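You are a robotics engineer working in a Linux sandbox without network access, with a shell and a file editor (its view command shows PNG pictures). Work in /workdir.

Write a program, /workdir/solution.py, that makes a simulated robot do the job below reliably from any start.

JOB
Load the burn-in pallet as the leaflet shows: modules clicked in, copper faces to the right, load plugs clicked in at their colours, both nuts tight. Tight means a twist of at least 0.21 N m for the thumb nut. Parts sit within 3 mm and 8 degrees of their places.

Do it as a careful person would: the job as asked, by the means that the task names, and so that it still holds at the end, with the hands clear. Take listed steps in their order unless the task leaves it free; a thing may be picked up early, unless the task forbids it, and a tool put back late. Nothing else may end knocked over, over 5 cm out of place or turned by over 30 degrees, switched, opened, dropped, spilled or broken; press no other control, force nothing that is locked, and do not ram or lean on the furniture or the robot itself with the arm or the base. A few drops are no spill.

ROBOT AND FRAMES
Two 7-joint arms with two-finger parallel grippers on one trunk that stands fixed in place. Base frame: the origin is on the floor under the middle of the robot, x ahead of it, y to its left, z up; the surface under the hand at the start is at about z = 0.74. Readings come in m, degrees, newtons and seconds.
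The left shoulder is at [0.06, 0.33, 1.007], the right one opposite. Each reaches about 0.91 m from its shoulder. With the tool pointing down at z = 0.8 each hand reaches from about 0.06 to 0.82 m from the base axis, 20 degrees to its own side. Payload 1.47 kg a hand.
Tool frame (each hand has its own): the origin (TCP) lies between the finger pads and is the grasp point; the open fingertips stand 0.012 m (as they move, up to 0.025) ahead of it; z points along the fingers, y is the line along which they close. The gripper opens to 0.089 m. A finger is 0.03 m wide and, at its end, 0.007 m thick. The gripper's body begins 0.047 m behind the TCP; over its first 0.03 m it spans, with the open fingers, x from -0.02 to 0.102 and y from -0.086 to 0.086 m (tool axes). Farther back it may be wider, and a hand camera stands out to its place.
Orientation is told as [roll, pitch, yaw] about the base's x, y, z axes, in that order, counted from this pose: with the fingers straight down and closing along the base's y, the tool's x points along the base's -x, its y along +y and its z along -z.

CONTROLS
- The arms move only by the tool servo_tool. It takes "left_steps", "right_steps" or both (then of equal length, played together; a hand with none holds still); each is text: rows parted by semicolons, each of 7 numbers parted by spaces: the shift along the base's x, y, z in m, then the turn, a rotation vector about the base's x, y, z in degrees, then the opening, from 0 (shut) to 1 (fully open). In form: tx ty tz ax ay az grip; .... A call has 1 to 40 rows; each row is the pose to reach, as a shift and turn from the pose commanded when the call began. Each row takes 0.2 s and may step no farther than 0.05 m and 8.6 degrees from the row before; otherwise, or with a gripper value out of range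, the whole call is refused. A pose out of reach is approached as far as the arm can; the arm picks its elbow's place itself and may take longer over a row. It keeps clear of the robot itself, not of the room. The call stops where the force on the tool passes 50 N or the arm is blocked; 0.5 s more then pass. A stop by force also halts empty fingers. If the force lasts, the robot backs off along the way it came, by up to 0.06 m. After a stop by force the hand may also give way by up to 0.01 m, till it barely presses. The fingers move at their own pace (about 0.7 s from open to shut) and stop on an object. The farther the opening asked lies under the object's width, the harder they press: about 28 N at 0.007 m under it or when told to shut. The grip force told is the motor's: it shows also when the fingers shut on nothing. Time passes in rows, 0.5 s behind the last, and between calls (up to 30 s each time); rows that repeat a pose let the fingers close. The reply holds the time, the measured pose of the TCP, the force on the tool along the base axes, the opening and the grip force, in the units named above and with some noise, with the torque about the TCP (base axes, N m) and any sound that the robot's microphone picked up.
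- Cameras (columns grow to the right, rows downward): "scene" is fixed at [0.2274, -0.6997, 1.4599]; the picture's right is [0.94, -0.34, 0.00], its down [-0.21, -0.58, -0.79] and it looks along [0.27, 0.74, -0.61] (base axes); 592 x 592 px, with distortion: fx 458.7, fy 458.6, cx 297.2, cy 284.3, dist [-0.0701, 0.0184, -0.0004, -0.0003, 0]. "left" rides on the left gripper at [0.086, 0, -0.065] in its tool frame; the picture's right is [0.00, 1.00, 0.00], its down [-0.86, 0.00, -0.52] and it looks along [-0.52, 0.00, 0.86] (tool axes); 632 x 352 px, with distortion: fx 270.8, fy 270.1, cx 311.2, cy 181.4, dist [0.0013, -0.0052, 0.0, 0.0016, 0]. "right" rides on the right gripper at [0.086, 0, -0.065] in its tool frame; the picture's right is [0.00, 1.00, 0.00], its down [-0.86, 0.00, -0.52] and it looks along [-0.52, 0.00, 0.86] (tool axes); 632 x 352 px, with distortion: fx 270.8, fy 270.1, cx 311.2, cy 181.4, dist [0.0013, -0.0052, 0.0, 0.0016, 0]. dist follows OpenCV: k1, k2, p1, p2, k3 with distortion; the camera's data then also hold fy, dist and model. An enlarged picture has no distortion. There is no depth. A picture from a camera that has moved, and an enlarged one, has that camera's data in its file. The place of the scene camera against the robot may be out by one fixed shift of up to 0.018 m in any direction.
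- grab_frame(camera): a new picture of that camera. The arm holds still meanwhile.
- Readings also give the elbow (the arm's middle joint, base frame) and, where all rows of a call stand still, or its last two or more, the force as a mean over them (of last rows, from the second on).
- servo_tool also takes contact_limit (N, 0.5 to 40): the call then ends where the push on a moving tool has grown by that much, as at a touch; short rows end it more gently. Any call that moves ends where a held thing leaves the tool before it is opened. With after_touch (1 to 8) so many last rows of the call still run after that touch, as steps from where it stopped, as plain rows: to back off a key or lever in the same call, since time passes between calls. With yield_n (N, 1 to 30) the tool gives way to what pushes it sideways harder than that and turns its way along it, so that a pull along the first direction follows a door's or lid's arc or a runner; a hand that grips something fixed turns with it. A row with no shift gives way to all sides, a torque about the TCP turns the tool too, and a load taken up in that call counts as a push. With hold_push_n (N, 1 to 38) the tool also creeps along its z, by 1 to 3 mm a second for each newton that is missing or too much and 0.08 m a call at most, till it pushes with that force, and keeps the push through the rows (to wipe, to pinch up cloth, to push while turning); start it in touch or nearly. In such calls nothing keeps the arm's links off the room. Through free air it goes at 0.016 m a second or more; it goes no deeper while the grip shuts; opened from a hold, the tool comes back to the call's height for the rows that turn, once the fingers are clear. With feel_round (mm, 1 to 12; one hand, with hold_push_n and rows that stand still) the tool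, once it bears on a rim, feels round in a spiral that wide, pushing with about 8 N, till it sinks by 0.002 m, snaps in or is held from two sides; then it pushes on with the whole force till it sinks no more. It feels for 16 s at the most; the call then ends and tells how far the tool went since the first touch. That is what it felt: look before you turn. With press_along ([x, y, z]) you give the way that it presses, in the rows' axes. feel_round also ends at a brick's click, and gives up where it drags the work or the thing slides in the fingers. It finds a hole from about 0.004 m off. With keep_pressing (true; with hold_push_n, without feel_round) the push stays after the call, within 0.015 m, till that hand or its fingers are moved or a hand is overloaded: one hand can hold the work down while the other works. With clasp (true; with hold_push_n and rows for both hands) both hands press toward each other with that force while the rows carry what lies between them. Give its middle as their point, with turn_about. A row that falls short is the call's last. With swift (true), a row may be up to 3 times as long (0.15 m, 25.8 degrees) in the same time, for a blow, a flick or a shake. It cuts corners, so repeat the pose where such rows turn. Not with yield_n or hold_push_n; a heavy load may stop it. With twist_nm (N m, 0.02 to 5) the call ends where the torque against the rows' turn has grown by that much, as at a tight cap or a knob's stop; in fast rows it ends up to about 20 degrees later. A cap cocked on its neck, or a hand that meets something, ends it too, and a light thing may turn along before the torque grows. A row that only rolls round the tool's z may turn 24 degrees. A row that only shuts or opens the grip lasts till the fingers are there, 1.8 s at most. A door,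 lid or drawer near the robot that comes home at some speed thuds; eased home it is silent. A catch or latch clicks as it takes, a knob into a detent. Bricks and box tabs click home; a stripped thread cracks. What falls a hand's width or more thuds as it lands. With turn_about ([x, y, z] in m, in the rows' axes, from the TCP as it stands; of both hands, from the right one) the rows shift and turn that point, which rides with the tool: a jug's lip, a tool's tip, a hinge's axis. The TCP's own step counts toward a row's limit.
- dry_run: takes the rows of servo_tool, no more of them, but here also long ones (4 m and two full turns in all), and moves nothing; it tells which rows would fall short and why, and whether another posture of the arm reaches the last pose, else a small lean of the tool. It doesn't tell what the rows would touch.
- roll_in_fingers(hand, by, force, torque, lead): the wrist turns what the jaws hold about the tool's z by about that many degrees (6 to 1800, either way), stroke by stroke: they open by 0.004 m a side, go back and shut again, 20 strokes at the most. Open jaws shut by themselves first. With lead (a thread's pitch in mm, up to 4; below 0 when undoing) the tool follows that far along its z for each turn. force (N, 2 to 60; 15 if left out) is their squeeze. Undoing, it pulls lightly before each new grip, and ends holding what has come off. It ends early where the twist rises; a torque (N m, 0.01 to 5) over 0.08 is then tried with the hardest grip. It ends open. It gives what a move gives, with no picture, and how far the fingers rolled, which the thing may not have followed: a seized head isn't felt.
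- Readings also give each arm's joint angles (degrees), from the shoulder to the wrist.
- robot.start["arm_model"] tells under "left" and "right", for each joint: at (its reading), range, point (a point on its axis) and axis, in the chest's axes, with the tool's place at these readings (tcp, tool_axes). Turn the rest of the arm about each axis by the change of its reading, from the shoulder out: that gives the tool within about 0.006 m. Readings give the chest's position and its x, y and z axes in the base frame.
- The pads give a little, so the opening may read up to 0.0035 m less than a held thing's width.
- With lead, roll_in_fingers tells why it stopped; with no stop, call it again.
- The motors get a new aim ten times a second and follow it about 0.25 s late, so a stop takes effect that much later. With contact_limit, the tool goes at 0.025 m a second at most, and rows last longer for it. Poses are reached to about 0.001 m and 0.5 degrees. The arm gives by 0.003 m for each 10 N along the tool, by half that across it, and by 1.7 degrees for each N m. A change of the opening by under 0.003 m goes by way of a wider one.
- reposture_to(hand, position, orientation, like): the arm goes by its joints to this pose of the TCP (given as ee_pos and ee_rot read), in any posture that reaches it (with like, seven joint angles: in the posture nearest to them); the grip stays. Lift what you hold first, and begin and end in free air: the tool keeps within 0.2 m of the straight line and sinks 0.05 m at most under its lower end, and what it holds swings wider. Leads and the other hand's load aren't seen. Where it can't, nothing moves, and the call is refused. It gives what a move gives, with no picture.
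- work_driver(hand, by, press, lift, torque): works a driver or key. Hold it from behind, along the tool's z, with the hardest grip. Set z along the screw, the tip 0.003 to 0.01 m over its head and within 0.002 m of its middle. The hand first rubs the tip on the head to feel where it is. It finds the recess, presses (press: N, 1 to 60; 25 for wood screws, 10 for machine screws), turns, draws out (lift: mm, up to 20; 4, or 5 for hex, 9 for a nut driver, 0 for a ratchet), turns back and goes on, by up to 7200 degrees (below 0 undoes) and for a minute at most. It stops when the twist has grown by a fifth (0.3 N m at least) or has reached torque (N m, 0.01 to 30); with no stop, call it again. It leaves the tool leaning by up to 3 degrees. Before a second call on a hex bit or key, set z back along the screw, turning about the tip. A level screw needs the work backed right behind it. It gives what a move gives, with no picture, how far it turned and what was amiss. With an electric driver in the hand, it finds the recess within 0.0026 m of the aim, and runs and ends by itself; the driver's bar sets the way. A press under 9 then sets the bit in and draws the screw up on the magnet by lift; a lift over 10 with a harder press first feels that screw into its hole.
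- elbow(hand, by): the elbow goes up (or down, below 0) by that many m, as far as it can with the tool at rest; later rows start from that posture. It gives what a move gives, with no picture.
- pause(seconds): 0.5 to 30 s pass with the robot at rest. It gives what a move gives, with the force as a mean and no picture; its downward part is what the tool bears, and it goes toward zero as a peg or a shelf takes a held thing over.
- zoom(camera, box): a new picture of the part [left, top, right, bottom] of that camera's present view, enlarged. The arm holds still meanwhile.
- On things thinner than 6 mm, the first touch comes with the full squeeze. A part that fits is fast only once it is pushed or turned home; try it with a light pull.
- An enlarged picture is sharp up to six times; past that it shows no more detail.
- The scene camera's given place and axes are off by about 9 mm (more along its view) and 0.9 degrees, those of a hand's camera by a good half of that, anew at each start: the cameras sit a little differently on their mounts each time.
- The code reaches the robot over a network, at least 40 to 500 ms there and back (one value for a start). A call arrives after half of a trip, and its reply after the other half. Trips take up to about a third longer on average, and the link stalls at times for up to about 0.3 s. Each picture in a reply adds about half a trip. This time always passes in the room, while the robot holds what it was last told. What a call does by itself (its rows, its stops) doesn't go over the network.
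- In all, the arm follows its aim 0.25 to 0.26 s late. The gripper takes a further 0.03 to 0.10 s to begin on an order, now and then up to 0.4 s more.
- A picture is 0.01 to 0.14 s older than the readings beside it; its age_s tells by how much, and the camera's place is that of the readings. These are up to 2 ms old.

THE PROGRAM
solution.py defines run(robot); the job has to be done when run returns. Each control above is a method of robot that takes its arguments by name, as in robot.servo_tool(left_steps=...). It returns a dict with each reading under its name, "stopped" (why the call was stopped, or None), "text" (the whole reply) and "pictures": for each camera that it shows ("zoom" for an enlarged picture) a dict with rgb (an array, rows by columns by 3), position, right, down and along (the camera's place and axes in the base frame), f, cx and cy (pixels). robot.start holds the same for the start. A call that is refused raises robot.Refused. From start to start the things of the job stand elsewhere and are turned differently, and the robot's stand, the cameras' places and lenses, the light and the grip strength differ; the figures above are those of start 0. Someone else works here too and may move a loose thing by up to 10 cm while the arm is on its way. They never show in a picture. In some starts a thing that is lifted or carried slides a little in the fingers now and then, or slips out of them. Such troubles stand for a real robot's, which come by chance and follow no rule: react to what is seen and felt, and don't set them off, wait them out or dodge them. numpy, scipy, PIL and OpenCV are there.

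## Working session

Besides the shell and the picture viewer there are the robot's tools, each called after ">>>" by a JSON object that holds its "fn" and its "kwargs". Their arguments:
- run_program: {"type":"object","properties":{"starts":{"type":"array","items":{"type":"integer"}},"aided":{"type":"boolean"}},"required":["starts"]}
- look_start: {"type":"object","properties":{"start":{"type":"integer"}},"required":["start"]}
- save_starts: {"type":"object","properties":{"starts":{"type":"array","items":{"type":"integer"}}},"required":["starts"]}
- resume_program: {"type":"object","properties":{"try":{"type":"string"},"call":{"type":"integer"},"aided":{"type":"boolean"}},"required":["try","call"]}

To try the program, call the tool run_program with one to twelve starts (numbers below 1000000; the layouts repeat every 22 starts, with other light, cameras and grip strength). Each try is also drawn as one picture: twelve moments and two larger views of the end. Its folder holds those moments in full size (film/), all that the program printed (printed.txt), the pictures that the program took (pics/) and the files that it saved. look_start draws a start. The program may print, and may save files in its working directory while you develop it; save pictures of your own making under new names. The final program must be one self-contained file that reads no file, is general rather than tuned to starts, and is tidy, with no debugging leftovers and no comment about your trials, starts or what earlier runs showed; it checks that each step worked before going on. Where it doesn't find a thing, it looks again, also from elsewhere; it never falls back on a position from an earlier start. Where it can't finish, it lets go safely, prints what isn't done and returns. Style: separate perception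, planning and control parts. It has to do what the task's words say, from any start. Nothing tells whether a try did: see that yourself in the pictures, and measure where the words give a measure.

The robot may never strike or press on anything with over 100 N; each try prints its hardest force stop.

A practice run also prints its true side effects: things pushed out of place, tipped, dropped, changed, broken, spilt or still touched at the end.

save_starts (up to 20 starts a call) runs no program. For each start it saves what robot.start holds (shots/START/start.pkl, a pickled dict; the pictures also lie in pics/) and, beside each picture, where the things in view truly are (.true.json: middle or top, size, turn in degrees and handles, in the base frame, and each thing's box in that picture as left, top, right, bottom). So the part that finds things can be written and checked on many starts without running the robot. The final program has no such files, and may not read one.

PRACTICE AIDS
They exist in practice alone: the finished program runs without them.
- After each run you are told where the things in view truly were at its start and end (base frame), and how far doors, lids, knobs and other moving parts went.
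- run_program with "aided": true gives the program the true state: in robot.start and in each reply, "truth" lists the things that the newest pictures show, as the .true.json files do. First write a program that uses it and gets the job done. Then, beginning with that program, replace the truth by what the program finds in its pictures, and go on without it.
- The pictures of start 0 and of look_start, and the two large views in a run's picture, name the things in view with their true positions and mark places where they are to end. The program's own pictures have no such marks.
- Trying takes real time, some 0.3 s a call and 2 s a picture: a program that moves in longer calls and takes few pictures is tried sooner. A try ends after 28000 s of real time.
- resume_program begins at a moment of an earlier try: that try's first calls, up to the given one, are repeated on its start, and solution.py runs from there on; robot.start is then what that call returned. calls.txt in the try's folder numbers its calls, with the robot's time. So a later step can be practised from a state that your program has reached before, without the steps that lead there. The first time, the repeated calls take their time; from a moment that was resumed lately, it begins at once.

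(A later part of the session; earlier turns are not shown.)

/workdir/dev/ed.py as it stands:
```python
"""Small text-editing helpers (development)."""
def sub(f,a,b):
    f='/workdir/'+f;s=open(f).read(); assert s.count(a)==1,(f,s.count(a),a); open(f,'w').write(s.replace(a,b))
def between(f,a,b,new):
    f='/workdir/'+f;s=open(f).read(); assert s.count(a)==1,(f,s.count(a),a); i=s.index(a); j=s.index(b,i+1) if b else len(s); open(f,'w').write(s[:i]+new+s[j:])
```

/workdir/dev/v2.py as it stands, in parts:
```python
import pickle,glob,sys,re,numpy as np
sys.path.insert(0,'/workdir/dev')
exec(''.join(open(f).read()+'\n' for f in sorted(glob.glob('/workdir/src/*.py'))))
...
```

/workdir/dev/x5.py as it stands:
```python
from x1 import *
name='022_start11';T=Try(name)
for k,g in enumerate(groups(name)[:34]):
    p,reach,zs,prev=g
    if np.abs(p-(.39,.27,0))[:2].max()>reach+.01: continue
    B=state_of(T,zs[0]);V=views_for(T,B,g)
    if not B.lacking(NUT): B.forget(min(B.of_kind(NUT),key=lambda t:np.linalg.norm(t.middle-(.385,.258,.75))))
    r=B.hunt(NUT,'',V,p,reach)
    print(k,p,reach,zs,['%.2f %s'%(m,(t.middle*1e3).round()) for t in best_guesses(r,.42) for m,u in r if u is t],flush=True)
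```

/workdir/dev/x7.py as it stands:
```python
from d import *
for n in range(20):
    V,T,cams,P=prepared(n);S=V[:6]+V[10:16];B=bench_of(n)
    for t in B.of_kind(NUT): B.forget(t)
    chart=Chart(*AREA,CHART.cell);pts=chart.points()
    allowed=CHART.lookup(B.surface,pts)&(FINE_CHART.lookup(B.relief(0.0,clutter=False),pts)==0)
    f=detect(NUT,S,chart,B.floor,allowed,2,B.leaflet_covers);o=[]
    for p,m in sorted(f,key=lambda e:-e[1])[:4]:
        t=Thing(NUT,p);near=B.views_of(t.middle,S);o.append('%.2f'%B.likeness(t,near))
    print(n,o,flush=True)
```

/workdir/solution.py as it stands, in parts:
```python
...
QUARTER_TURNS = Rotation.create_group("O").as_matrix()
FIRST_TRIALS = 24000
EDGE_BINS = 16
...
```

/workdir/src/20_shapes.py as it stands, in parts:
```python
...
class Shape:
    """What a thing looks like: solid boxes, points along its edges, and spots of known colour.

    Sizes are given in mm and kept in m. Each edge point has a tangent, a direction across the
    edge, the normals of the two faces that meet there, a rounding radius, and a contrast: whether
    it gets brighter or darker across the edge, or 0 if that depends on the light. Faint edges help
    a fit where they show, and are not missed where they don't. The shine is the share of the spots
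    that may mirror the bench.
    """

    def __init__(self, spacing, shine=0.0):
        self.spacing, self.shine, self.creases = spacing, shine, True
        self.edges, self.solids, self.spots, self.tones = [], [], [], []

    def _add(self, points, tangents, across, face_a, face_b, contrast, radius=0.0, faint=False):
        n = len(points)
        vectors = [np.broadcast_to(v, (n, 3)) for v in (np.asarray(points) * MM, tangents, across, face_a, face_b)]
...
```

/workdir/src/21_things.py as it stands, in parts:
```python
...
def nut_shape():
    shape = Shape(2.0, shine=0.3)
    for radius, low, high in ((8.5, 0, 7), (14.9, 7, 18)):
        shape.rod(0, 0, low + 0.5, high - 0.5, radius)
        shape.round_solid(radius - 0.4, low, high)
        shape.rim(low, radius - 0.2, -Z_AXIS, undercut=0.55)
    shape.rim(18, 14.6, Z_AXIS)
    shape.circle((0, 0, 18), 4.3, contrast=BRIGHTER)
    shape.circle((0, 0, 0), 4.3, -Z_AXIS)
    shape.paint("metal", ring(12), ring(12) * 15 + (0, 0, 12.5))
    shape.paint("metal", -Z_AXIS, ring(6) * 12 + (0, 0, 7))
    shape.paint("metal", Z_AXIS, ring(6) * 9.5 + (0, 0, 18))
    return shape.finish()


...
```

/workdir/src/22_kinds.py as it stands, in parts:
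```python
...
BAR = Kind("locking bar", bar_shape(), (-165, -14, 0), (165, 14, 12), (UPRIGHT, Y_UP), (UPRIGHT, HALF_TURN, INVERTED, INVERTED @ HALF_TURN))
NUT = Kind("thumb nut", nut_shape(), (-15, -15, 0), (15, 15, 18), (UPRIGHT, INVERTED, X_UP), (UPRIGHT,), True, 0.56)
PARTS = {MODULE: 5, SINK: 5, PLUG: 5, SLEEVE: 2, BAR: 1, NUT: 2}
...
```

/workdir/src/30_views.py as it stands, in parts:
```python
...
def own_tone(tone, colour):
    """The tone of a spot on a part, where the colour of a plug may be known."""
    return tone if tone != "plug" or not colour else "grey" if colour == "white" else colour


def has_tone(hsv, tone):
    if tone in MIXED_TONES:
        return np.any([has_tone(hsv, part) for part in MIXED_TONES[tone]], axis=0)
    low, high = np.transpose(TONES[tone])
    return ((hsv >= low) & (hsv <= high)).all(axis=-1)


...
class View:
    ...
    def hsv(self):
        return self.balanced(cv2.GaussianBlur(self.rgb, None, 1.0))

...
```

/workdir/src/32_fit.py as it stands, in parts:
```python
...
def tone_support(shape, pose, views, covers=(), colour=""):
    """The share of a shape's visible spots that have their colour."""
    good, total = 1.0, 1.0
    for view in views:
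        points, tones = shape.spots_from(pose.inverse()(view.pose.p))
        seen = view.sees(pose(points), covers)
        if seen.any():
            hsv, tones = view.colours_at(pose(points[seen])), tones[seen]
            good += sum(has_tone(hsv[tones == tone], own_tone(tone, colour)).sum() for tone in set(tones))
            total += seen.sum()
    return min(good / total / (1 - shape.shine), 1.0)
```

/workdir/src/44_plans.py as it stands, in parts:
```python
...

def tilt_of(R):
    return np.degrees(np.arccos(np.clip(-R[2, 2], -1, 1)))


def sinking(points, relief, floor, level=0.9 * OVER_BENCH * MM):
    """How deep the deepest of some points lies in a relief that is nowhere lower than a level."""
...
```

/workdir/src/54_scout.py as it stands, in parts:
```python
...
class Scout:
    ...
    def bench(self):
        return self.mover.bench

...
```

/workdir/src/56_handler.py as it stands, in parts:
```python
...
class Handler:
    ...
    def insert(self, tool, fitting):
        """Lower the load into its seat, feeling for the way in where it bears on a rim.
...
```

```bash
cd /workdir; pkill -f "x1.py 022"; cat > /tmp/e.py <<'EOF'
import sys; sys.path.insert(0,'/workdir/dev')
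from ed import *
sub('src/21_things.py','Shape(2.0, shine=0.3)','Shape(2.0, mirrors=True)')
sub('src/20_shapes.py','''The shine is the share of the spots
    that may mirror the bench.
''','''The spots of a thing that mirrors
    may show the bench instead of their own colour.
''')
sub('src/20_shapes.py','''    def __init__(self, spacing, shine=0.0):
        self.spacing, self.shine, self.creases = spacing, shine, True''','''    def __init__(self, spacing, mirrors=False):
        self.spacing, self.mirrors, self.creases = spacing, mirrors, True''')
sub('src/32_fit.py','''            good += sum(has_tone(hsv[tones == tone], own_tone(tone, colour)).sum() for tone in set(tones))
''','''            own = np.any([(tones == tone) & has_tone(hsv, own_tone(tone, colour)) for tone in set(tones)], axis=0)
            good += (own | (shape.mirrors & has_tone(hsv, "bench"))).sum()
''')
sub('src/32_fit.py','min(good / total / (1 - shape.shine), 1.0)','good / total')
sub('src/22_kinds.py','True, 0.56)','True, 0.57)')
EOF
python3 /tmp/e.py; cd dev; export OMP_NUM_THREADS=1; (timeout 560 python3 -u x1.py 022_start3 022_start2 > /tmp/x1a.txt 2>&1 &) ; timeout 300 python3 -u x7.py; timeout 200 python3 -u x5.py; sleep 330; awk '{for(i=1;i<=NF;i++) if($i=="m" && ($(i+1)>0.53 || $3=="TRUE")) print}' /tmp/x1a.txt | cut -c1-70
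```

```text
0 ['0.87', '0.78', '0.38', '0.32']
1 ['0.86', '0.73', '0.31', '0.28']
2 ['0.85', '0.82', '0.35', '0.30']
3 ['0.82', '0.76', '0.33', '0.33']
4 ['0.89', '0.80', '0.42', '0.39']
5 ['0.83', '0.80', '0.45', '0.30']
6 ['0.76', '0.58', '0.31', '0.29']
7 ['0.86', '0.82', '0.32', '0.30']
8 ['0.84', '0.77', '0.34', '0.30']
9 ['0.88', '0.78', '0.37', '0.37']
10 ['0.84', '0.81', '0.41', '0.31']
11 ['0.83', '0.78', '0.40', '0.35']
12 ['0.86', '0.76', '0.39', '0.37']
13 ['0.87', '0.79', '0.35', '0.35']
14 ['0.84', '0.71', '0.31', '0.30']
15 ['0.86', '0.79', '0.33', '0.32']
16 ['0.81', '0.78', '0.33', '0.32']
17 ['0.82', '0.82', '0.44', '0.40']
18 ['0.86', '0.81', '0.40', '0.38']
19 ['0.84', '0.77', '0.30', '0.35']
0 [0.3846 0.2579 0.7628] 0.17 [182, 184, 186] ['0.72 [385. 264. 753.]', '0.53 [478. 226. 783.]', '0.52 [417. 197. 763.]', '0.46 [412. 360. 795.]']
20 [0.45   0.35   0.7398] 0.1 [312, 314, 316, 318, 320, 322, 326, 328, 330, 332, 334, 336] ['0.67 [385. 264. 752.]', '0.61 [412. 378. 795.]']
022_start3 30 false [ 366. -146.  808.] m 0.55 e 0.55 t 1.00 0.58/1.00
022_start3 66 TRUE  [497. -23. 753.] m 0.74 e 0.74 t 1.00 0.80/1.00 0.
022_start3 105 TRUE  [497. -23. 753.] m 0.73 e 0.73 t 1.00 0.74/1.00 0
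022_start3 107 false [ 374. -149.  808.] m 0.59 e 0.59 t 1.00 0.52/1.0
022_start2 26 TRUE  [532. 156. 754.] m 0.75 e 0.75 t 1.00 0.71/1.00 0.
022_start2 29 false [ 612. -254.  806.] m 0.57 e 0.57 t 1.00 0.51/1.00
022_start2 30 false [ 576. -127.  772.] m 0.57 e 0.57 t 1.00 0.50/1.00
022_start2 32 TRUE  [532. 155. 754.] m 0.73 e 0.73 t 1.00 0.66/1.00 0.
022_start2 77 TRUE  [532. 156. 754.] m 0.73 e 0.73 t 1.00 0.68/1.00 0.
022_start2 79 false [ 430. -109.  804.] m 0.55 e 0.55 t 1.00 0.53/1.00
022_start2 83 TRUE  [532. 156. 754.] m 0.76 e 0.76 t 1.00 0.74/1.00 0.
022_start2 110 false [490.  60. 752.] m 0.71 e 0.71 t 1.00 0.70/1.00 0
022_start2 112 false [ 521. -276.  806.] m 0.57 e 0.57 t 1.00 0.60/1.0
022_start2 114 false [ 518. -278.  806.] m 0.59 e 0.59 t 1.00 0.42/1.0
```

```bash
cd /workdir; cat src/00_header.py src/10_geometry.py src/23_fittings.py src/38_held.py src/40_kinematics.py src/46_routes.py
```

```text
"""Load the burn-in pallet as its leaflet shows.

The hand cameras survey the bench and are calibrated on the pallet. Every part is then found by
its edges, carried with a grasp that is checked for reach and clearance, measured again in the
fingers, and put in its place: modules, heat sinks, load plugs, sleeves, locking bar, thumb nuts.

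The file has five parts: geometry, models, perception, planning, control.
"""
import itertools
from dataclasses import dataclass, field, replace
from functools import cached_property, lru_cache

import cv2
import numpy as np
from scipy import fft, ndimage
from scipy.optimize import linear_sum_assignment
from scipy.spatial.transform import Rotation
# =============================================================================
# Geometry
# =============================================================================

X_AXIS, Y_AXIS, Z_AXIS = np.eye(3)
MM = 1e-3


def unit(v):
    v = np.asarray(v, float)
    return v / np.maximum(np.linalg.norm(v, axis=-1, keepdims=True), 1e-12)


def dot(a, b):
    return np.einsum("...i,...i->...", a, b)


def ring(count):
    """Level unit vectors all the way round."""
    angles = 2 * np.pi * np.arange(count) / count
    return np.column_stack([np.cos(angles), np.sin(angles), np.zeros(count)])


def corners_of(low, high):
    return np.array(list(itertools.product(*zip(low, high))), float)


def turn(axis, degrees):
    """Rotation matrix about an axis."""
    return Rotation.from_rotvec(unit(axis) * np.radians(degrees)).as_matrix()


def rotation_vector(matrix):
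    return Rotation.from_matrix(matrix).as_rotvec(degrees=True)


def wrap(degrees):
    return (degrees + 180.0) % 360.0 - 180.0


class Pose:
    """A rigid transform: rotation R, then shift p."""

    def __init__(self, p=(0.0, 0.0, 0.0), R=None):
        self.p = np.array(p, float)
        self.R = np.eye(3) if R is None else np.array(R, float)

    def __mul__(self, other):
        return Pose(self.R @ other.p + self.p, self.R @ other.R)

    def __call__(self, points):
        return np.asarray(points, float) @ self.R.T + self.p

    def inverse(self):
        return Pose(-self.R.T @ self.p, self.R.T)

    def shifted(self, shift):
        return Pose(self.p + shift, self.R)

    def raised(self, height):
        return self.shifted(height * Z_AXIS)

    def turned(self, rotation, about=None):
        """This pose after a rotation in the parent frame about a point (its own origin by default)."""
        about = self.p if about is None else about
        return Pose(about + rotation @ (self.p - about), rotation @ self.R)

    def nudged(self, twist):
        """This pose after a small shift and turn (radians) about its origin, in the parent frame."""
        return self.turned(Rotation.from_rotvec(twist[3:]).as_matrix()).shifted(twist[:3])

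    def toward(self, other, share):
        """The pose that lies a share of the way to another."""
        twist = np.hstack([other.p - self.p, np.radians(rotation_vector(other.R @ self.R.T))])
        return self.nudged(share * twist)

    def gap(self, other):
        """Distance and angle in degrees to another pose."""
        return np.linalg.norm(self.p - other.p), np.linalg.norm(rotation_vector(other.R @ self.R.T))

    @property
    def yaw(self):
        return np.degrees(np.arctan2(self.R[1, 0], self.R[0, 0]))


def flat_pose(x, y, z, yaw=0.0):
    return Pose((x, y, z), turn(Z_AXIS, yaw))


def evenly_spaced(path, shift, degrees):
    """Poses along a path, after its first, no farther apart than a shift and a turn; corners are kept."""
    poses = []
    for a, b in zip(path, path[1:]):
        distance, angle = a.gap(b)
        count = max(1, int(np.ceil(max(distance / shift, angle / degrees) - 1e-6)))
        poses += [a.toward(b, (k + 1) / count) for k in range(count)]
    return poses


def nearest_on(path, point):
    """The pose along a path that lies nearest to a point."""
    shares = [np.clip(dot(point - a.p, b.p - a.p) / max(dot(b.p - a.p, b.p - a.p), 1e-12), 0, 1) for a, b in zip(path, path[1:])]
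    return min(map(Pose.toward, path, path[1:], shares), key=lambda pose: np.linalg.norm(pose.p - point))


def first_hits(starts, rays, boxes):
    """The share of each ray at which it enters one of some axis-aligned boxes (low and high corners), else infinity."""
    enter, leave = np.zeros((len(boxes), len(rays))), np.ones((len(boxes), len(rays)))
    for k in range(3 if len(boxes) else 0):
        slope = 1.0 / np.where(np.abs(rays[:, k]) < 1e-9, 1e-9, rays[:, k])
        a, b = (boxes[:, 0, k, None] - starts[..., k]) * slope, (boxes[:, 1, k, None] - starts[..., k]) * slope
        enter, leave = np.maximum(enter, np.minimum(a, b)), np.minimum(leave, np.maximum(a, b))
    return np.where(enter < leave, enter, np.inf).min(axis=0, initial=np.inf)


def hidden_by_boxes(points, eye, boxes):
    return first_hits(points, eye - points, boxes) < np.inf


@dataclass(frozen=True)
class Fitting:
    """How a kind of part goes in: its seats (mm, on the pallet), the way from the first touch to the
    seat (mm), the most that the tool may be tilted, the push (N), whether it clicks, and how far it is
    then screwed down (mm)."""
    xs: tuple
    y: float
    z: float
    entry: float
    tilt: float
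    push: float
    clicks: bool = False
    thread: float = 0.0

    @property
    def locks(self):
        return self.clicks or self.thread > 0

    def seat(self, x):
        return Pose(np.array([x, self.y, self.z]) * MM)


FITTINGS = {
    MODULE: Fitting(SLOT_X, ROW_Y, 18, entry=16, tilt=30, push=20, clicks=True),
    SINK: Fitting(SLOT_X, ROW_Y, 26, entry=34, tilt=30, push=8),
    PLUG: Fitting(SLOT_X, SOCKET_Y, 30, entry=14, tilt=66, push=12, clicks=True),
    SLEEVE: Fitting(STUD_X, ROW_Y, 14, entry=92, tilt=30, push=8),
    BAR: Fitting((0,), ROW_Y, 80, entry=26, tilt=12, push=8),
    NUT: Fitting(STUD_X, ROW_Y, 100.3, entry=6, tilt=0, push=6, thread=8.3),
}
THREAD_PITCH = 1.25
# =============================================================================
# Perception: parts in the fingers
# =============================================================================

PAD_MIDDLE = 0.014 * Z_AXIS
CLEAR_GAIN = 0.12


def squared_by_pads(planned, actual):
    """A part's pose in the tool frame once the pads have shut on it: centred and square between them."""
    error = actual * planned.inverse()
    slide = (error(PAD_MIDDLE) - PAD_MIDDLE) * (1, 0, 1)
    return planned.turned(turn(Y_AXIS, rotation_vector(error.R)[1]), PAD_MIDDLE).shifted(slide)


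def learn_looks(kind, held, view):
    """A shape made of the edges that a view shows on a part in the fingers: its outline, print and all."""
    pixels = np.argwhere(view.edge_pixels & ~view.fingers)
    eye = (view.tool * held).inverse() * view.pose
    rays = unit(np.insert((pixels[:, ::-1] - view.centre) / view.f, 2, 1.0, axis=1)) @ eye.R.T
    depths = np.minimum(*(first_hits(eye.p, rays, kind.shape.solids + [[-more], [more]]) + 2 * more for more in (0.0, 1.4 * MM)))
    keep = np.flatnonzero(depths < 0.2)
    keep = keep[::1 + len(keep) // 400]
    angles = np.angle(edge_directions(view.smooth)[tuple(pixels[keep].T)]) / 2
    across = np.column_stack([np.sin(angles), np.cos(angles), 0 * angles]) @ eye.R.T
    looks = Shape(1.0)
    looks.trace((eye.p + rays[keep] * depths[keep, None]) / MM, np.cross(across, eye.R[:, 2]), across, -rays[keep])
    return looks.finish()


def pose_in_fingers(looks, held, view):
    """A part's pose in the tool frame, which stays as it was unless the view clearly shows that it has slid.

    Between the pads a part can only slide, most likely downward, and swing about the line along which they close.
    """
    tool, before = view.tool, view.tool * held
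    closing = tool.R[:, 1]
    sideways = unit(np.cross(closing, Z_AXIS))
    axes = np.column_stack([sideways, closing, np.cross(sideways, closing)])
    unmoved = fit_shape(looks, before, [view], slack((0.0002, 0, 0.0002), (0, 0.2, 0), axes), (1, 0.7))
    to_beat = edge_support(looks, unmoved, [view]) + CLEAR_GAIN
    if to_beat > 0.85 or len(looks.edges) < 30:
        return held
    directions, trials = ndimage.gaussian_filter(edge_directions(view.smooth), 1.0), []
    slides = np.array(list(grid(range(-9, 10), [0], range(-14, 7)))) * MM
    for swing in range(-20, 21, 2):
        pose = before.turned(turn(closing, swing), tool(PAD_MIDDLE))
        points, tangents = pose(looks.edges[::2, :3]) + (slides @ axes.T)[:, None], looks.edges[::2, 3:6] @ pose.R.T
        odds = 0.012 * np.abs(slides[:, 0]) / MM + 0.004 * np.abs(slides[:, 2]) / MM + 0.02 * abs(swing)
        scores = view.edge_agreement(directions, points, tangents).mean(axis=1) - odds
        trials.append((scores.max(), swing, odds[scores.argmax()], pose.shifted(axes @ slides[scores.argmax()])))
    for *_, odds, pose in sorted(trials)[-4:]:
        pose = fit_shape(looks, pose, [view], slack((0.0003, 0, 0.001), (0, 0.1, 0), axes), (1, 0.7))
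        merit = edge_support(looks, pose, [view]) - odds
        if merit > to_beat:
            held, to_beat = tool.inverse() * pose, merit
    return held
# =============================================================================
# Planning: what the arms can reach
# =============================================================================

TOOL_DOWN = np.diag([-1.0, 1.0, -1.0])
SHOULDER = {"left": np.array([0.06, 0.33, 1.007]), "right": np.array([0.06, -0.33, 1.007])}
JOINT_SIGN = {"left": np.array([-1, 1, -1, 1, -1, 1, -1]), "right": np.ones(7)}
UPPER_ARM = np.array([0.0525, 0.0, 0.293])
FOREARM = np.array([-0.0775, 0.0, 0.3425])
WRIST_TO_TCP = np.array([-0.076, 0.0, 0.2468])
LONGEST_REACH = 0.641
JOINT_LOW = np.array([-165, -100, -165, 30, -120, -80, -160])
JOINT_HIGH = np.array([165, 105, 165, 172, 120, 160, 160])
LAST_JOINT_TRIALS = np.arange(-160.0, 161.0, 8.0)


def tool_rotation(yaw, tilt=0.0):
    """Fingers down, turned by yaw, then leaned by tilt so that the camera side rises."""
    return turn(Z_AXIS, yaw) @ turn(Y_AXIS, tilt) @ TOOL_DOWN


def _stacked_turn(axis, radians):
    i, j = ((1, 2), (2, 0), (0, 1))[axis]
    matrix = np.zeros(np.shape(radians) + (3, 3))
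    matrix[..., axis, axis] = 1.0
    matrix[..., i, i] = matrix[..., j, j] = np.cos(radians)
    matrix[..., j, i] = np.sin(radians)
    matrix[..., i, j] = -np.sin(radians)
    return matrix


def excess(amount, scale):
    """The cost of going beyond a bound by an amount."""
    return (np.maximum(amount, 0) / scale) ** 2


def best_postures(hand, poses):
    """For each tool pose the easiest posture and its strain, which is infinite where there is none."""
    R = np.array([pose.R for pose in poses]) @ np.diag([-1.0, -1.0, 1.0])
    p = np.array([pose.p for pose in poses]) - SHOULDER[hand]
    q7 = np.radians(LAST_JOINT_TRIALS)
    R6 = R[:, None] @ _stacked_turn(2, -q7)
    wrist = p[:, None] - R6 @ WRIST_TO_TCP
    reach = np.linalg.norm(wrist, axis=2)
    a, b = np.linalg.norm(UPPER_ARM), np.linalg.norm(FOREARM)
    straight = np.arctan2(UPPER_ARM[0], UPPER_ARM[2]) - np.arctan2(FOREARM[0], FOREARM[2])
    q4 = straight + np.arccos(np.clip((reach ** 2 - a * a - b * b) / (2 * a * b), -1, 1))
    in_forearm = _stacked_turn(1, -q4) @ UPPER_ARM + FOREARM
    in_wrist = np.einsum("nkij,nki->nkj", R6, wrist)
    sine = -in_wrist[..., 1] / in_forearm[..., 0]
    q5 = np.arcsin(np.clip(sine, -1, 1))
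    q6 = np.arctan2(in_forearm[..., 0] * np.cos(q5), in_forearm[..., 2])
    q6 -= np.arctan2(in_wrist[..., 0], in_wrist[..., 2])
    R3 = R6 @ _stacked_turn(1, -q6) @ _stacked_turn(2, -q5) @ _stacked_turn(1, -q4)
    q1, q3 = np.arctan2(R3[..., 1, 2], R3[..., 0, 2]), np.arctan2(R3[..., 2, 1], -R3[..., 2, 0])
    q2 = np.arccos(np.clip(R3[..., 2, 2], -1, 1))
    flip = np.abs(q3) > np.pi / 2
    q = np.stack([q1 + np.pi * flip, np.where(flip, -q2, q2), q3 + np.pi * flip, q4, q5, q6, q7 + 0 * q1], axis=2)
    q = wrap(np.degrees(q))
    elbow_height = (R3 @ UPPER_ARM)[..., 2]
    elbow_up = unit(R3 @ UPPER_ARM - wrist * (np.einsum("nki,nki->nk", R3 @ UPPER_ARM, wrist) / reach ** 2)[..., None])
    valid = (reach < LONGEST_REACH) & (np.abs(sine) < 0.98) & ((q > JOINT_LOW) & (q < JOINT_HIGH)).all(axis=2)
    valid &= (elbow_height > -0.06) & (wrist[..., 2] > -0.16)
    strain = (1 - elbow_up[..., 2]) + 0.5 * (q[..., 4] / 90) ** 2 + 0.3 * (q[..., 6] / 160) ** 4
    strain += excess(reach - 0.59, 0.033) + excess(q[..., 3] - 150, 20) + excess(-25 - q[..., 5], 25)
    heel = p + SHOULDER[hand] - WRIST_TO_TCP[2] * R[..., 2]
    from_other_arm = np.linalg.norm(heel[:, :2] - SHOULDER[hand][:2] * (1, -1), axis=1)
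    strain += (excess(0.2 - heel[:, 0], 0.04) + excess(0.27 - from_other_arm, 0.05))[:, None]
    strain = np.where(valid, strain, np.inf)
    best, rows = strain.argmin(axis=1), np.arange(len(poses))
    return q[rows, best] * JOINT_SIGN[hand], strain[rows, best]


def split_rotation(R):
    """A tool rotation as a lean from straight down (a rotation vector, radians) and a spin in degrees."""
    axis = np.cross(-Z_AXIS, R[:, 2])
    lean = unit(axis) * np.arctan2(np.linalg.norm(axis), -R[2, 2])
    return lean, Pose(R=Rotation.from_rotvec(-lean).as_matrix() @ R @ TOOL_DOWN).yaw


def bearing(hand, point):
    """The direction from a shoulder to a point, in degrees."""
    x, y, _ = point - SHOULDER[hand]
    return np.degrees(np.arctan2(y, x))


def wrist_bearing(hand, pose):
    return bearing(hand, pose.p - WRIST_TO_TCP[2] * pose.R[:, 2])


def wrist_spin(hand, pose, last_joint):
    """The tool's spin, unwrapped so that it agrees with an angle of the arm's last joint."""
    expected = wrist_bearing(hand, pose) + 180.0 - last_joint * JOINT_SIGN[hand][6]
    return expected + wrap(split_rotation(pose.R)[1] - expected)


def swing_path(hand, start, last_joint, goal):
    """Poses along a straight line, spun the way round that keeps the last joint inside its range."""
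    goal_joints, strain = best_postures(hand, [goal])
    spin_from = wrist_spin(hand, start, last_joint)
    spin_to = wrist_spin(hand, goal, goal_joints[0, 6] if np.isfinite(strain[0]) else 0.0)
    lean_from, lean_to = split_rotation(start.R)[0], split_rotation(goal.R)[0]
    swing = abs(spin_to - spin_from) + np.degrees(np.linalg.norm(lean_to - lean_from))
    steps = int(np.ceil(max(swing / 8.0, start.gap(goal)[0] / 0.046, 1)))
    path = []
    for s in np.linspace(0, 1, steps + 1)[1:]:
        lean = Rotation.from_rotvec(lean_from + s * (lean_to - lean_from)).as_matrix()
        path.append(Pose(start.p + s * (goal.p - start.p), lean @ tool_rotation(spin_from + s * (spin_to - spin_from))))
    return path
# =============================================================================
# Planning: routes and viewpoints
# =============================================================================

ROUTE_MARGIN, SAFE_LEVEL = 0.014, 0.12
PARKED = {"left": Pose((0.30, 0.55, 1.06), tool_rotation(215)), "right": Pose((0.30, -0.55, 1.06), tool_rotation(145))}
SWEEP_LANES = {"left": (0.47, 0.17), "right": (-0.42, -0.12)}
SWEEP_STATIONS, SWEEP_HEIGHT = ((0.50, 12), (0.59, 31), (0.74, 31)), 1.08
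ABOVE_FINGERS = 0.13


def inward(hand, point):
    """The level direction from a point toward a shoulder."""
    return unit((SHOULDER[hand] - point) * (1, 1, 0))


def hover_over(tool, points, relief, floor, least):
    """The pose above a tool pose where all the points that ride with the tool clear a relief."""
    return tool.raised(max(least, sinking(tool(points), relief, floor) + 0.005))


def plan_route(hand, start, last_joint, goal, points, relief, floor):
    """A path for the points that ride with the tool: up, and across to above the goal.

    It passes over all that could stand on the bench, where the arm reaches that high.
    """
    allowed = max(0.0, *(sinking(pose(points), relief, floor) for pose in (start, goal)))
    routes = []
    for level, pull in grid((SAFE_LEVEL, SAFE_LEVEL / 2), (0.0, 0.05, 0.12, 0.2)):
        first, last = (pose.shifted(pull * inward(hand, pose.p)) for pose in (start, goal))
        across = [first, *swing_path(hand, first, last_joint, last)]
        height = max(pose.p[2] + sinking(pose(points), relief, floor, level) for pose in across)
        across = [pose.raised(max(height - pose.p[2], 0.0)) for pose in across]
        ends = evenly_spaced([start, across[0]], 0.02, 8.0) + evenly_spaced([across[-1], goal], 0.02, 8.0)
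        depth = max(sinking(pose(points), relief, floor) for pose in ends) - allowed
        beyond = np.isinf(best_postures(hand, across + ends)[1]).any()
        detour = max(height - floor - 0.2, 0.0) + pull / 2 + SAFE_LEVEL - level
        routes.append((100 * max(depth, 0.0) + beyond + detour, len(routes), [across[0], *across]))
        if routes[-1][0] < 0.025:
            break
    return min(routes)[2]


def sweep_poses(hand):
    """Tool poses from which a camera sees its half of the bench."""
    for y, stations in zip(SWEEP_LANES[hand], (SWEEP_STATIONS, SWEEP_STATIONS[::-1])):
        for x, tilt in stations:
            R = tool_rotation(180, tilt)
            yield Pose((x, y, SWEEP_HEIGHT) - R @ NOMINAL_CAMERA.p, R)


def calibration_poses(hand, pallet):
    """Tool poses from which a camera sees the pallet from different sides."""
    middle = pallet(BOARD_TOP * MM * Z_AXIS)
    for swing, tilt, distance in ((0, 31, 0.26), (80, 5, 0.27), (0, -10, 0.25), (-80, 5, 0.27)):
        pose = viewing_pose(middle, distance, bearing(hand, middle) + 180 + swing, tilt)
        poses = [pose.shifted(pull * inward(hand, middle)) for pull in np.arange(0, 0.14, 0.012)]
        easy = np.flatnonzero(best_postures(hand, poses)[1] < 1.5)
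        yield poses[easy[0] if len(easy) else -1]


def viewpoints(hand, point, distance, count, variant, points, relief, floor):
    """Tool poses from which a camera faces a point, from directions as different as the arm allows.

    Each variant begins with another direction.
    """
    ways = [*grid((31, 44, 10), (0, -40, 40, -80, 80)), *grid([55], (0, -30, 30))]
    for pull in np.arange(0, 0.6, 0.04):
        target = point + pull * unit((HANDY_SPOT[0], SHOULDER[hand][1], point[2]) - point)
        poses = [viewing_pose(target, distance, bearing(hand, target) + 180 + swing, tilt, ABOVE_FINGERS) for tilt, swing in ways]
        poses = [pose.raised(max(sinking(pose(points), relief, floor, SAFE_LEVEL), 0.0)) for pose in poses]
        poses = [pose for pose, strain in zip(poses, best_postures(hand, poses)[1]) if strain < 2.0]
        if len(poses) > 2 * count:
            break
    eyes, chosen = np.array([pose(NOMINAL_CAMERA.p) for pose in poses]), [7 * variant % len(poses)]
    while len(chosen) < count:
        chosen.append(np.linalg.norm(eyes[:, None] - eyes[chosen], axis=2).min(axis=1).argmax())
    return [poses[index] for index in chosen]
```

```bash
cd /workdir; cat src/50_arm.py src/52_mover.py; cat dev/build.py
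```

```text
# =============================================================================
# Control: one arm
# =============================================================================

FULL_OPENING = 0.089
FAST, STEADY, FINE = 0.047, 0.008, 0.002
ROW_TURN, CALL_ROWS, CALL_TURN = 8.2, 40, 160.0
TREMOR_BY_STEP = ((FINE, STEADY, FAST), (0.0005, 0.0009, 0.0024))
STIFFNESS, LIGHT_TOUCH = 1400.0, 3.0
WHOLE_PICTURE = [0, 0, 632, 352]


class Arm:
    """Moves one hand through absolute poses and keeps its latest readings.

    Rows count from the commanded pose, which the robot does not tell. It is tracked as the aim, with
    a doubt (m) that says how much the readings, which tremble with each move, may correct it.
    """

    def __init__(self, robot, hand):
        self.robot, self.hand, self.camera = robot, hand, Camera()
        self.reply, self.offsets, self.clicks = robot.start, [], 0
        self.aim, self.doubt, self.opening = self.reading, 0.001, FULL_OPENING

    def _read(self, name):
        return self.reply[f"{self.hand}_{name}"]

    @property
    def reading(self):
        turned = Rotation.from_euler("xyz", self._read("ee_rot"), degrees=True).as_matrix()
        return Pose(self._read("ee_pos"), turned @ TOOL_DOWN)

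    @property
    def offset(self):
        """What to add to the arm's readings so that they agree with its camera's places."""
        return self.camera.shift + (np.median(self.offsets[-25:], axis=0) if self.offsets else 0.0)

    @property
    def pose(self):
        return self.reading.shifted(self.offset)

    @property
    def target(self):
        """The pose that the arm was last told to hold."""
        return self.aim.shifted(self.offset)

    @property
    def joints(self):
        return np.array(self._read("joint angles"))

    @property
    def is_twisted(self):
        """Whether the wrist has folded over the wrong way, so that it cannot follow the usual paths."""
        return self.joints[5] < best_postures(self.hand, [self.pose])[0][0, 5] - 70

    @property
    def width(self):
        return self._read("gripper_width")

    @property
    def force(self):
        return np.array(self.reply.get(f"{self.hand}_mean force") or self._read("force"))

    @property
    def stopped(self):
        return self.reply["stopped"] or ""

    def _note(self, reply):
        """Keep a reply, and count the catches that were heard to take, less those heard to let go."""
        self.reply, heard = reply, str(reply.get("heard", ""))
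        self.clicks += heard.count("snap") + heard.count("click") - heard.count("pop")

    def _servo(self, poses, **options):
        grip = np.clip(self.opening / FULL_OPENING, 0.0, 1.0)
        rows = [(*(pose.p - self.aim.p), *rotation_vector(pose.R @ self.aim.R.T), grip) for pose in poses]
        text = "; ".join(" ".join(f"{value:.5f}" for value in row) for row in rows)
        self._note(self.robot.servo_tool(**{f"{self.hand}_steps": text}, **options))

    def _track(self, path):
        """Update the aim after a call along a path; True if the hand got to its end."""
        distance, angle = path[-1].gap(self.reading)
        if "on the row's line" in self.stopped:
            self.aim, self.doubt = nearest_on(path, self.reading.p), np.hypot(self.doubt, 0.0005)
            return False
        if self.stopped or distance > 0.012 + 2 * self.doubt or angle > 3.0:
            self.aim, self.doubt = self.reading, 0.004
            return False
        steps = [max(shift, 0.004 * degrees) for shift, degrees in map(Pose.gap, path, path[1:])]
        tremor = np.interp(max([step for step in steps if step > 1e-4][-3:], default=FAST), *TREMOR_BY_STEP)
        trust = self.doubt ** 2 / (self.doubt ** 2 + tremor ** 2 + (np.linalg.norm(self.force) / STIFFNESS) ** 2 / 2)
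        self.aim, self.doubt = path[-1].toward(self.reading, trust), np.hypot(self.doubt * np.sqrt(1 - trust), 0.0001)
        return True

    def follow(self, path, step=FAST, **options):
        """Move through the poses of a path; True if the hand arrived."""
        rows = [pose.shifted(-self.offset) for pose in path]
        while rows:
            rows = evenly_spaced([self.aim, *rows], step, ROW_TURN)
            call = list(itertools.takewhile(lambda pose: self.aim.gap(pose)[1] < CALL_TURN, rows[:CALL_ROWS]))
            rows = rows[len(call):]
            self._servo(call, **options)
            if not self._track([self.aim, *call]):
                return False
        return True

    def creep(self, path, force=LIGHT_TOUCH):
        """Move slowly through the poses of a path; False if something was met on the way."""
        return self.follow(path, 0.005, contact_limit=force)

    def jump(self, pose):
        """Go to a pose by the joints, into the easiest posture; False if the robot refuses."""
        aim = pose.shifted(-self.offset)
        angles = Rotation.from_matrix(aim.R @ TOOL_DOWN).as_euler("xyz", degrees=True)
        try:
            self._note(self.robot.reposture_to(hand=self.hand, position=aim.p.tolist(), orientation=angles.tolist(),
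                                               like=best_postures(self.hand, [pose])[0][0].tolist()))
        except self.robot.Refused:
            return False
        self.doubt = 0.0002
        return self._track([aim, aim])

    def set_fingers(self, opening):
        self.opening = opening
        self._servo([self.aim] * 2)

    def feel_round(self, force):
        """Feel for the way down past a rim, push on with a force, then ease off."""
        self._servo([self.aim] * 3, hold_push_n=force, press_along=[0, 0, -1], feel_round=4)
        if "the measured one" in self.stopped:
            self.aim, self.doubt = self.reading, 0.0007
        else:
            self.aim, self.doubt = Pose(self.reading.p - self.force / STIFFNESS, self.aim.R), 0.0015
            self.follow([Pose(self.pose.p, self.aim.R)], STEADY)

    def push(self, force):
        """Push down a short way, until a force is met."""
        self.creep([self.target.raised(-FINE * k) for k in range(1, 9)], force)

    def bear_down(self):
        """Change any pull on the load into a light push, so that opening the fingers does not lift it."""
        self.follow([self.target.raised(min(self.force[2] - 1.5, 0.0) / STIFFNESS)], FINE / 2)

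    def roll(self, degrees, torque):
        """Turn a nut along its thread; returns how far the fingers rolled, and whether they met the torque."""
        self._note(self.robot.roll_in_fingers(hand=self.hand, by=degrees, force=15, torque=torque,
                                              lead=float(np.sign(degrees)) * THREAD_PITCH))
        self.aim, self.doubt, self.opening = self.reading, 0.001, self.width
        return abs(float(self.reply.get("fingers rolled", 0.0))), "torque asked for" in self.stopped

    def twist(self, torque):
        """Turn clockwise with the hardest grip until it is met, then wind up; True once the hand holds a torque at rest."""
        self.set_fingers(0.0)
        self._servo([self.aim.turned(turn(Z_AXIS, -degrees)) for degrees in range(1, 21)], twist_nm=torque)
        for _ in range(10):
            if self._read("ft_torque")[2] < torque:
                self._servo([self.aim.turned(turn(Z_AXIS, -0.25))] * 2)
        self.aim, self.doubt = self.reading, 0.001
        return self._read("ft_torque")[2] >= torque

    def look(self):
        view = View(self.robot.zoom(camera=self.hand, box=WHOLE_PICTURE)["pictures"]["zoom"], self.camera, self.width)
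        self.offsets.append(view.tool.p - self.camera.shift - self.reading.p)
        return view
# =============================================================================
# Control: getting about
# =============================================================================


class Mishap(Exception):
    """A step did not work; the bench has to be looked at again round a point."""

    def __init__(self, what, where):
        super().__init__(what)
        self.where = np.array(where)


class Stuck(Exception):
    """The job cannot be finished."""


@dataclass
class Load:
    """A part in the fingers: its width, its pose in the tool frame, and how it looks to the hand's camera."""
    thing: Thing
    width: float
    held: Pose
    looks: Shape


class Mover:
    """Takes one hand at a time about the bench, with its load, while the other is parked."""

    def __init__(self, robot):
        self.arms = {hand: Arm(robot, hand) for hand in SHOULDER}
        self.arm = self.bench = self.load = None

    def surroundings(self):
        """The points that ride with the tool, the relief that they have to clear, and its floor."""
        arm, load = self.arm, self.load
        points = hand_points(round(max(arm.opening, arm.width), 3), round(arm.width, 3))
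        if load:
            points = np.vstack([points, load.held(part_points(load.thing.kind))])
        if not self.bench:
            return points, np.zeros(FINE_CHART.shape), ROUGH_FLOOR
        return points, self.bench.relief(ROUTE_MARGIN, without=[load.thing] if load else []), self.bench.floor

    def use(self, hand):
        if self.arm is not self.arms[hand]:
            self.park()
            self.arm = self.arms[hand]
        return self.arm

    def park(self):
        if self.arm:
            self._cross(PARKED[self.arm.hand])
            self.arm.jump(PARKED[self.arm.hand])
            self.arm = None

    def check_load(self):
        """Note where the load is now, or raise a mishap if it has left the fingers."""
        load = self.load
        if load:
            load.thing.pose = self.arm.pose * load.held
            if self.arm.width < load.width - 0.006:
                self.load = None
                self.bench.forget(load.thing)
                raise Mishap(f"the {load.thing} slipped out of the fingers", load.thing.middle)

    def _cross(self, goal):
        """Go over everything toward a pose; returns the pose reached, or None if the arm fell short."""
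        arm = self.arm
        path = plan_route(arm.hand, arm.target, arm.joints[6], goal, *self.surroundings())
        arrived = arm.follow(path + path[-1:])
        self.check_load()
        return path[-1] if arrived else None

    def go(self, goal):
        """Go to a pose in free air, feeling the way where that lies low."""
        arm = self.arm
        reached = self._cross(goal)
        if not reached or (arm.is_twisted and not self.load):
            self.park()
            reached = self.use(arm.hand) and self._cross(goal)
        if not reached or (reached.gap(goal)[0] > 0.001 and not arm.creep([goal, goal])):
            self.check_load()
            self.rise()
            raise Mishap("the way is blocked", goal.p)
        self.check_load()

    def hover(self, tool, least=HOVER):
        """Go to just above a pose."""
        self.go(hover_over(tool, *self.surroundings(), least))

    def rise(self, least=0.0):
        """Go straight up until hand and load are clear of everything."""
        start = self.arm.target
        top = hover_over(start, *self.surroundings(), least)
        self.arm.follow([start.toward(top, 0.004 / max(top.p[2] - start.p[2], 0.004)), top, top], STEADY)
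        self.check_load()

    def reach_in(self, stop):
        """Feel the way from above to a stop with the fingers open; True if they got there."""
        arm, gate, way = self.arm, stop.gate, unit(stop.way_out)
        arm.creep([gate.raised(arm.target.p[2] - gate.p[2]), gate, *(stop.tool.shifted(FINE * k * way) for k in (3, 2, 1, 0))])
        return dot(arm.pose.p - stop.tool.p, way) < 0.0035

    def withdraw(self, stop):
        """Open the fingers, draw them off the part at a stop, and rise."""
        arm, self.load = self.arm, None
        arm.set_fingers(stop.opening)
        if stop.way_out[:2].any():
            way = unit(stop.way_out)
            arm.follow([arm.target.shifted(way * max(dot(stop.gate.p - arm.target.p, way), 0.0))], STEADY)
        self.rise(HOVER)

    def look_from(self, pose):
        self.go(pose)
        return self.arm.look()
"""build.py [final | key=value ...]: joins the source parts into solution.py (with the harness unless final)."""
import glob,sys
text='\n\n'.join(open(f).read().rstrip()+'\n' for f in sorted(glob.glob('/workdir/src/*.py')))
if sys.argv[1:]!=['final']:
    dev={k:int(v) if v.isdigit() else v for k,v in (a.split('=') for a in sys.argv[1:])}
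    text="import os; os.environ['OPENBLAS_NUM_THREADS']='1'\n"+text+'\nDEV=%r\n'%dev+open('/workdir/dev/harness.py').read()
open('/workdir/solution.py','w').write(text); print(text.count('\n'),'lines')
```

```bash
cd /workdir; cp -r src old/src_023; python3 dev/build.py final; python3 - <<'EOF'
import ast,re,collections
s=open('/workdir/solution.py').read();t=ast.parse(s)
defs=[n.name for n in ast.walk(t) if isinstance(n,(ast.FunctionDef,ast.ClassDef))]
for n in t.body:
    if isinstance(n,ast.Assign): defs+=[x.id for tg in n.targets for x in ast.walk(tg) if isinstance(x,ast.Name)]
    if isinstance(n,(ast.Import,ast.ImportFrom)): defs+=[(a.asname or a.name) for a in n.names]
print('unused',[d for d in set(defs) if len(re.findall(r'\b%s\b'%d,s))<2 and not d.startswith('__')])
print('longest',max(map(len,s.splitlines())),'prints',s.count('print('),'open',s.count('open('),'truth' in s, re.findall(r'(?i)start \d|trial[s]?\b|debug',s))
EOF
df -h /workdir | tail -1; du -sh runs
```

```text
2865 lines
unused ['tilt_of']
longest 149 prints 3 open 0 False ['TRIALS', 'TRIALS', 'trials', 'trials', 'trials', 'trials', 'trials', 'trials', 'trials', 'trials', 'trials', 'TRIALS', 'TRIALS']
/dev/vda        252G  5.1G   77G   7% /
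3.3G	runs
```

```bash
cd /workdir; cat > /tmp/e.py <<'EOF'
import sys,glob,re; sys.path.insert(0,'/workdir/dev')
from ed import *
sub('src/44_plans.py','''def tilt_of(R):
    return np.degrees(np.arccos(np.clip(-R[2, 2], -1, 1)))


''','')
for f in glob.glob('/workdir/src/*.py'):
    s=open(f).read();s=s.replace('FIRST_TRIALS','FIRST_SAMPLES').replace('LAST_JOINT_TRIALS','LAST_JOINT_ANGLES');s=re.sub(r'\btrials\b','samples',s);open(f,'w').write(s)
h=open('/workdir/dev/harness.py').read()
open('/workdir/dev/harness.py','w').write('def tilt_of(R): return np.degrees(np.arccos(np.clip(-R[2, 2], -1, 1)))\n'+h)
open('/workdir/dev/d.py','a').write('def tilt_of(R): return np.degrees(np.arccos(np.clip(-R[2, 2], -1, 1)))\n')
EOF
python3 /tmp/e.py; grep -n "samples" src/*.py | cut -c1-160; rm -rf old/src_023; cp -r src old/src_023; python3 dev/build.py final; python3 -c "
import importlib.util as u;s=u.spec_from_file_location('s','/workdir/solution.py');m=u.module_from_spec(s);import sys;sys.modules['s']=m;s.loader.exec_module(m);print(m.run)"; rm -rf /workdir/__pycache__
```

```text
src/35_hunt.py:113:            samples = self.changed(np.repeat(R[kept], changes, axis=0), np.repeat(middles[kept], changes, axis=0), size * MM)
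src/35_hunt.py:114:            samples[0][::changes], samples[1][::changes] = R[kept], middles[kept]
src/35_hunt.py:115:            scores = self.scores(*samples, reach)
src/35_hunt.py:117:            R, middles, scores = samples[0][kept], samples[1][kept], scores[kept]
src/38_held.py:44:    directions, samples = ndimage.gaussian_filter(edge_directions(view.smooth), 1.0), []
src/38_held.py:51:        samples.append((scores.max(), swing, odds[scores.argmax()], pose.shifted(axes @ slides[scores.argmax()])))
src/38_held.py:52:    for *_, odds, pose in sorted(samples)[-4:]:
2861 lines
<function run at 0x7f0eed3c07c0>
```

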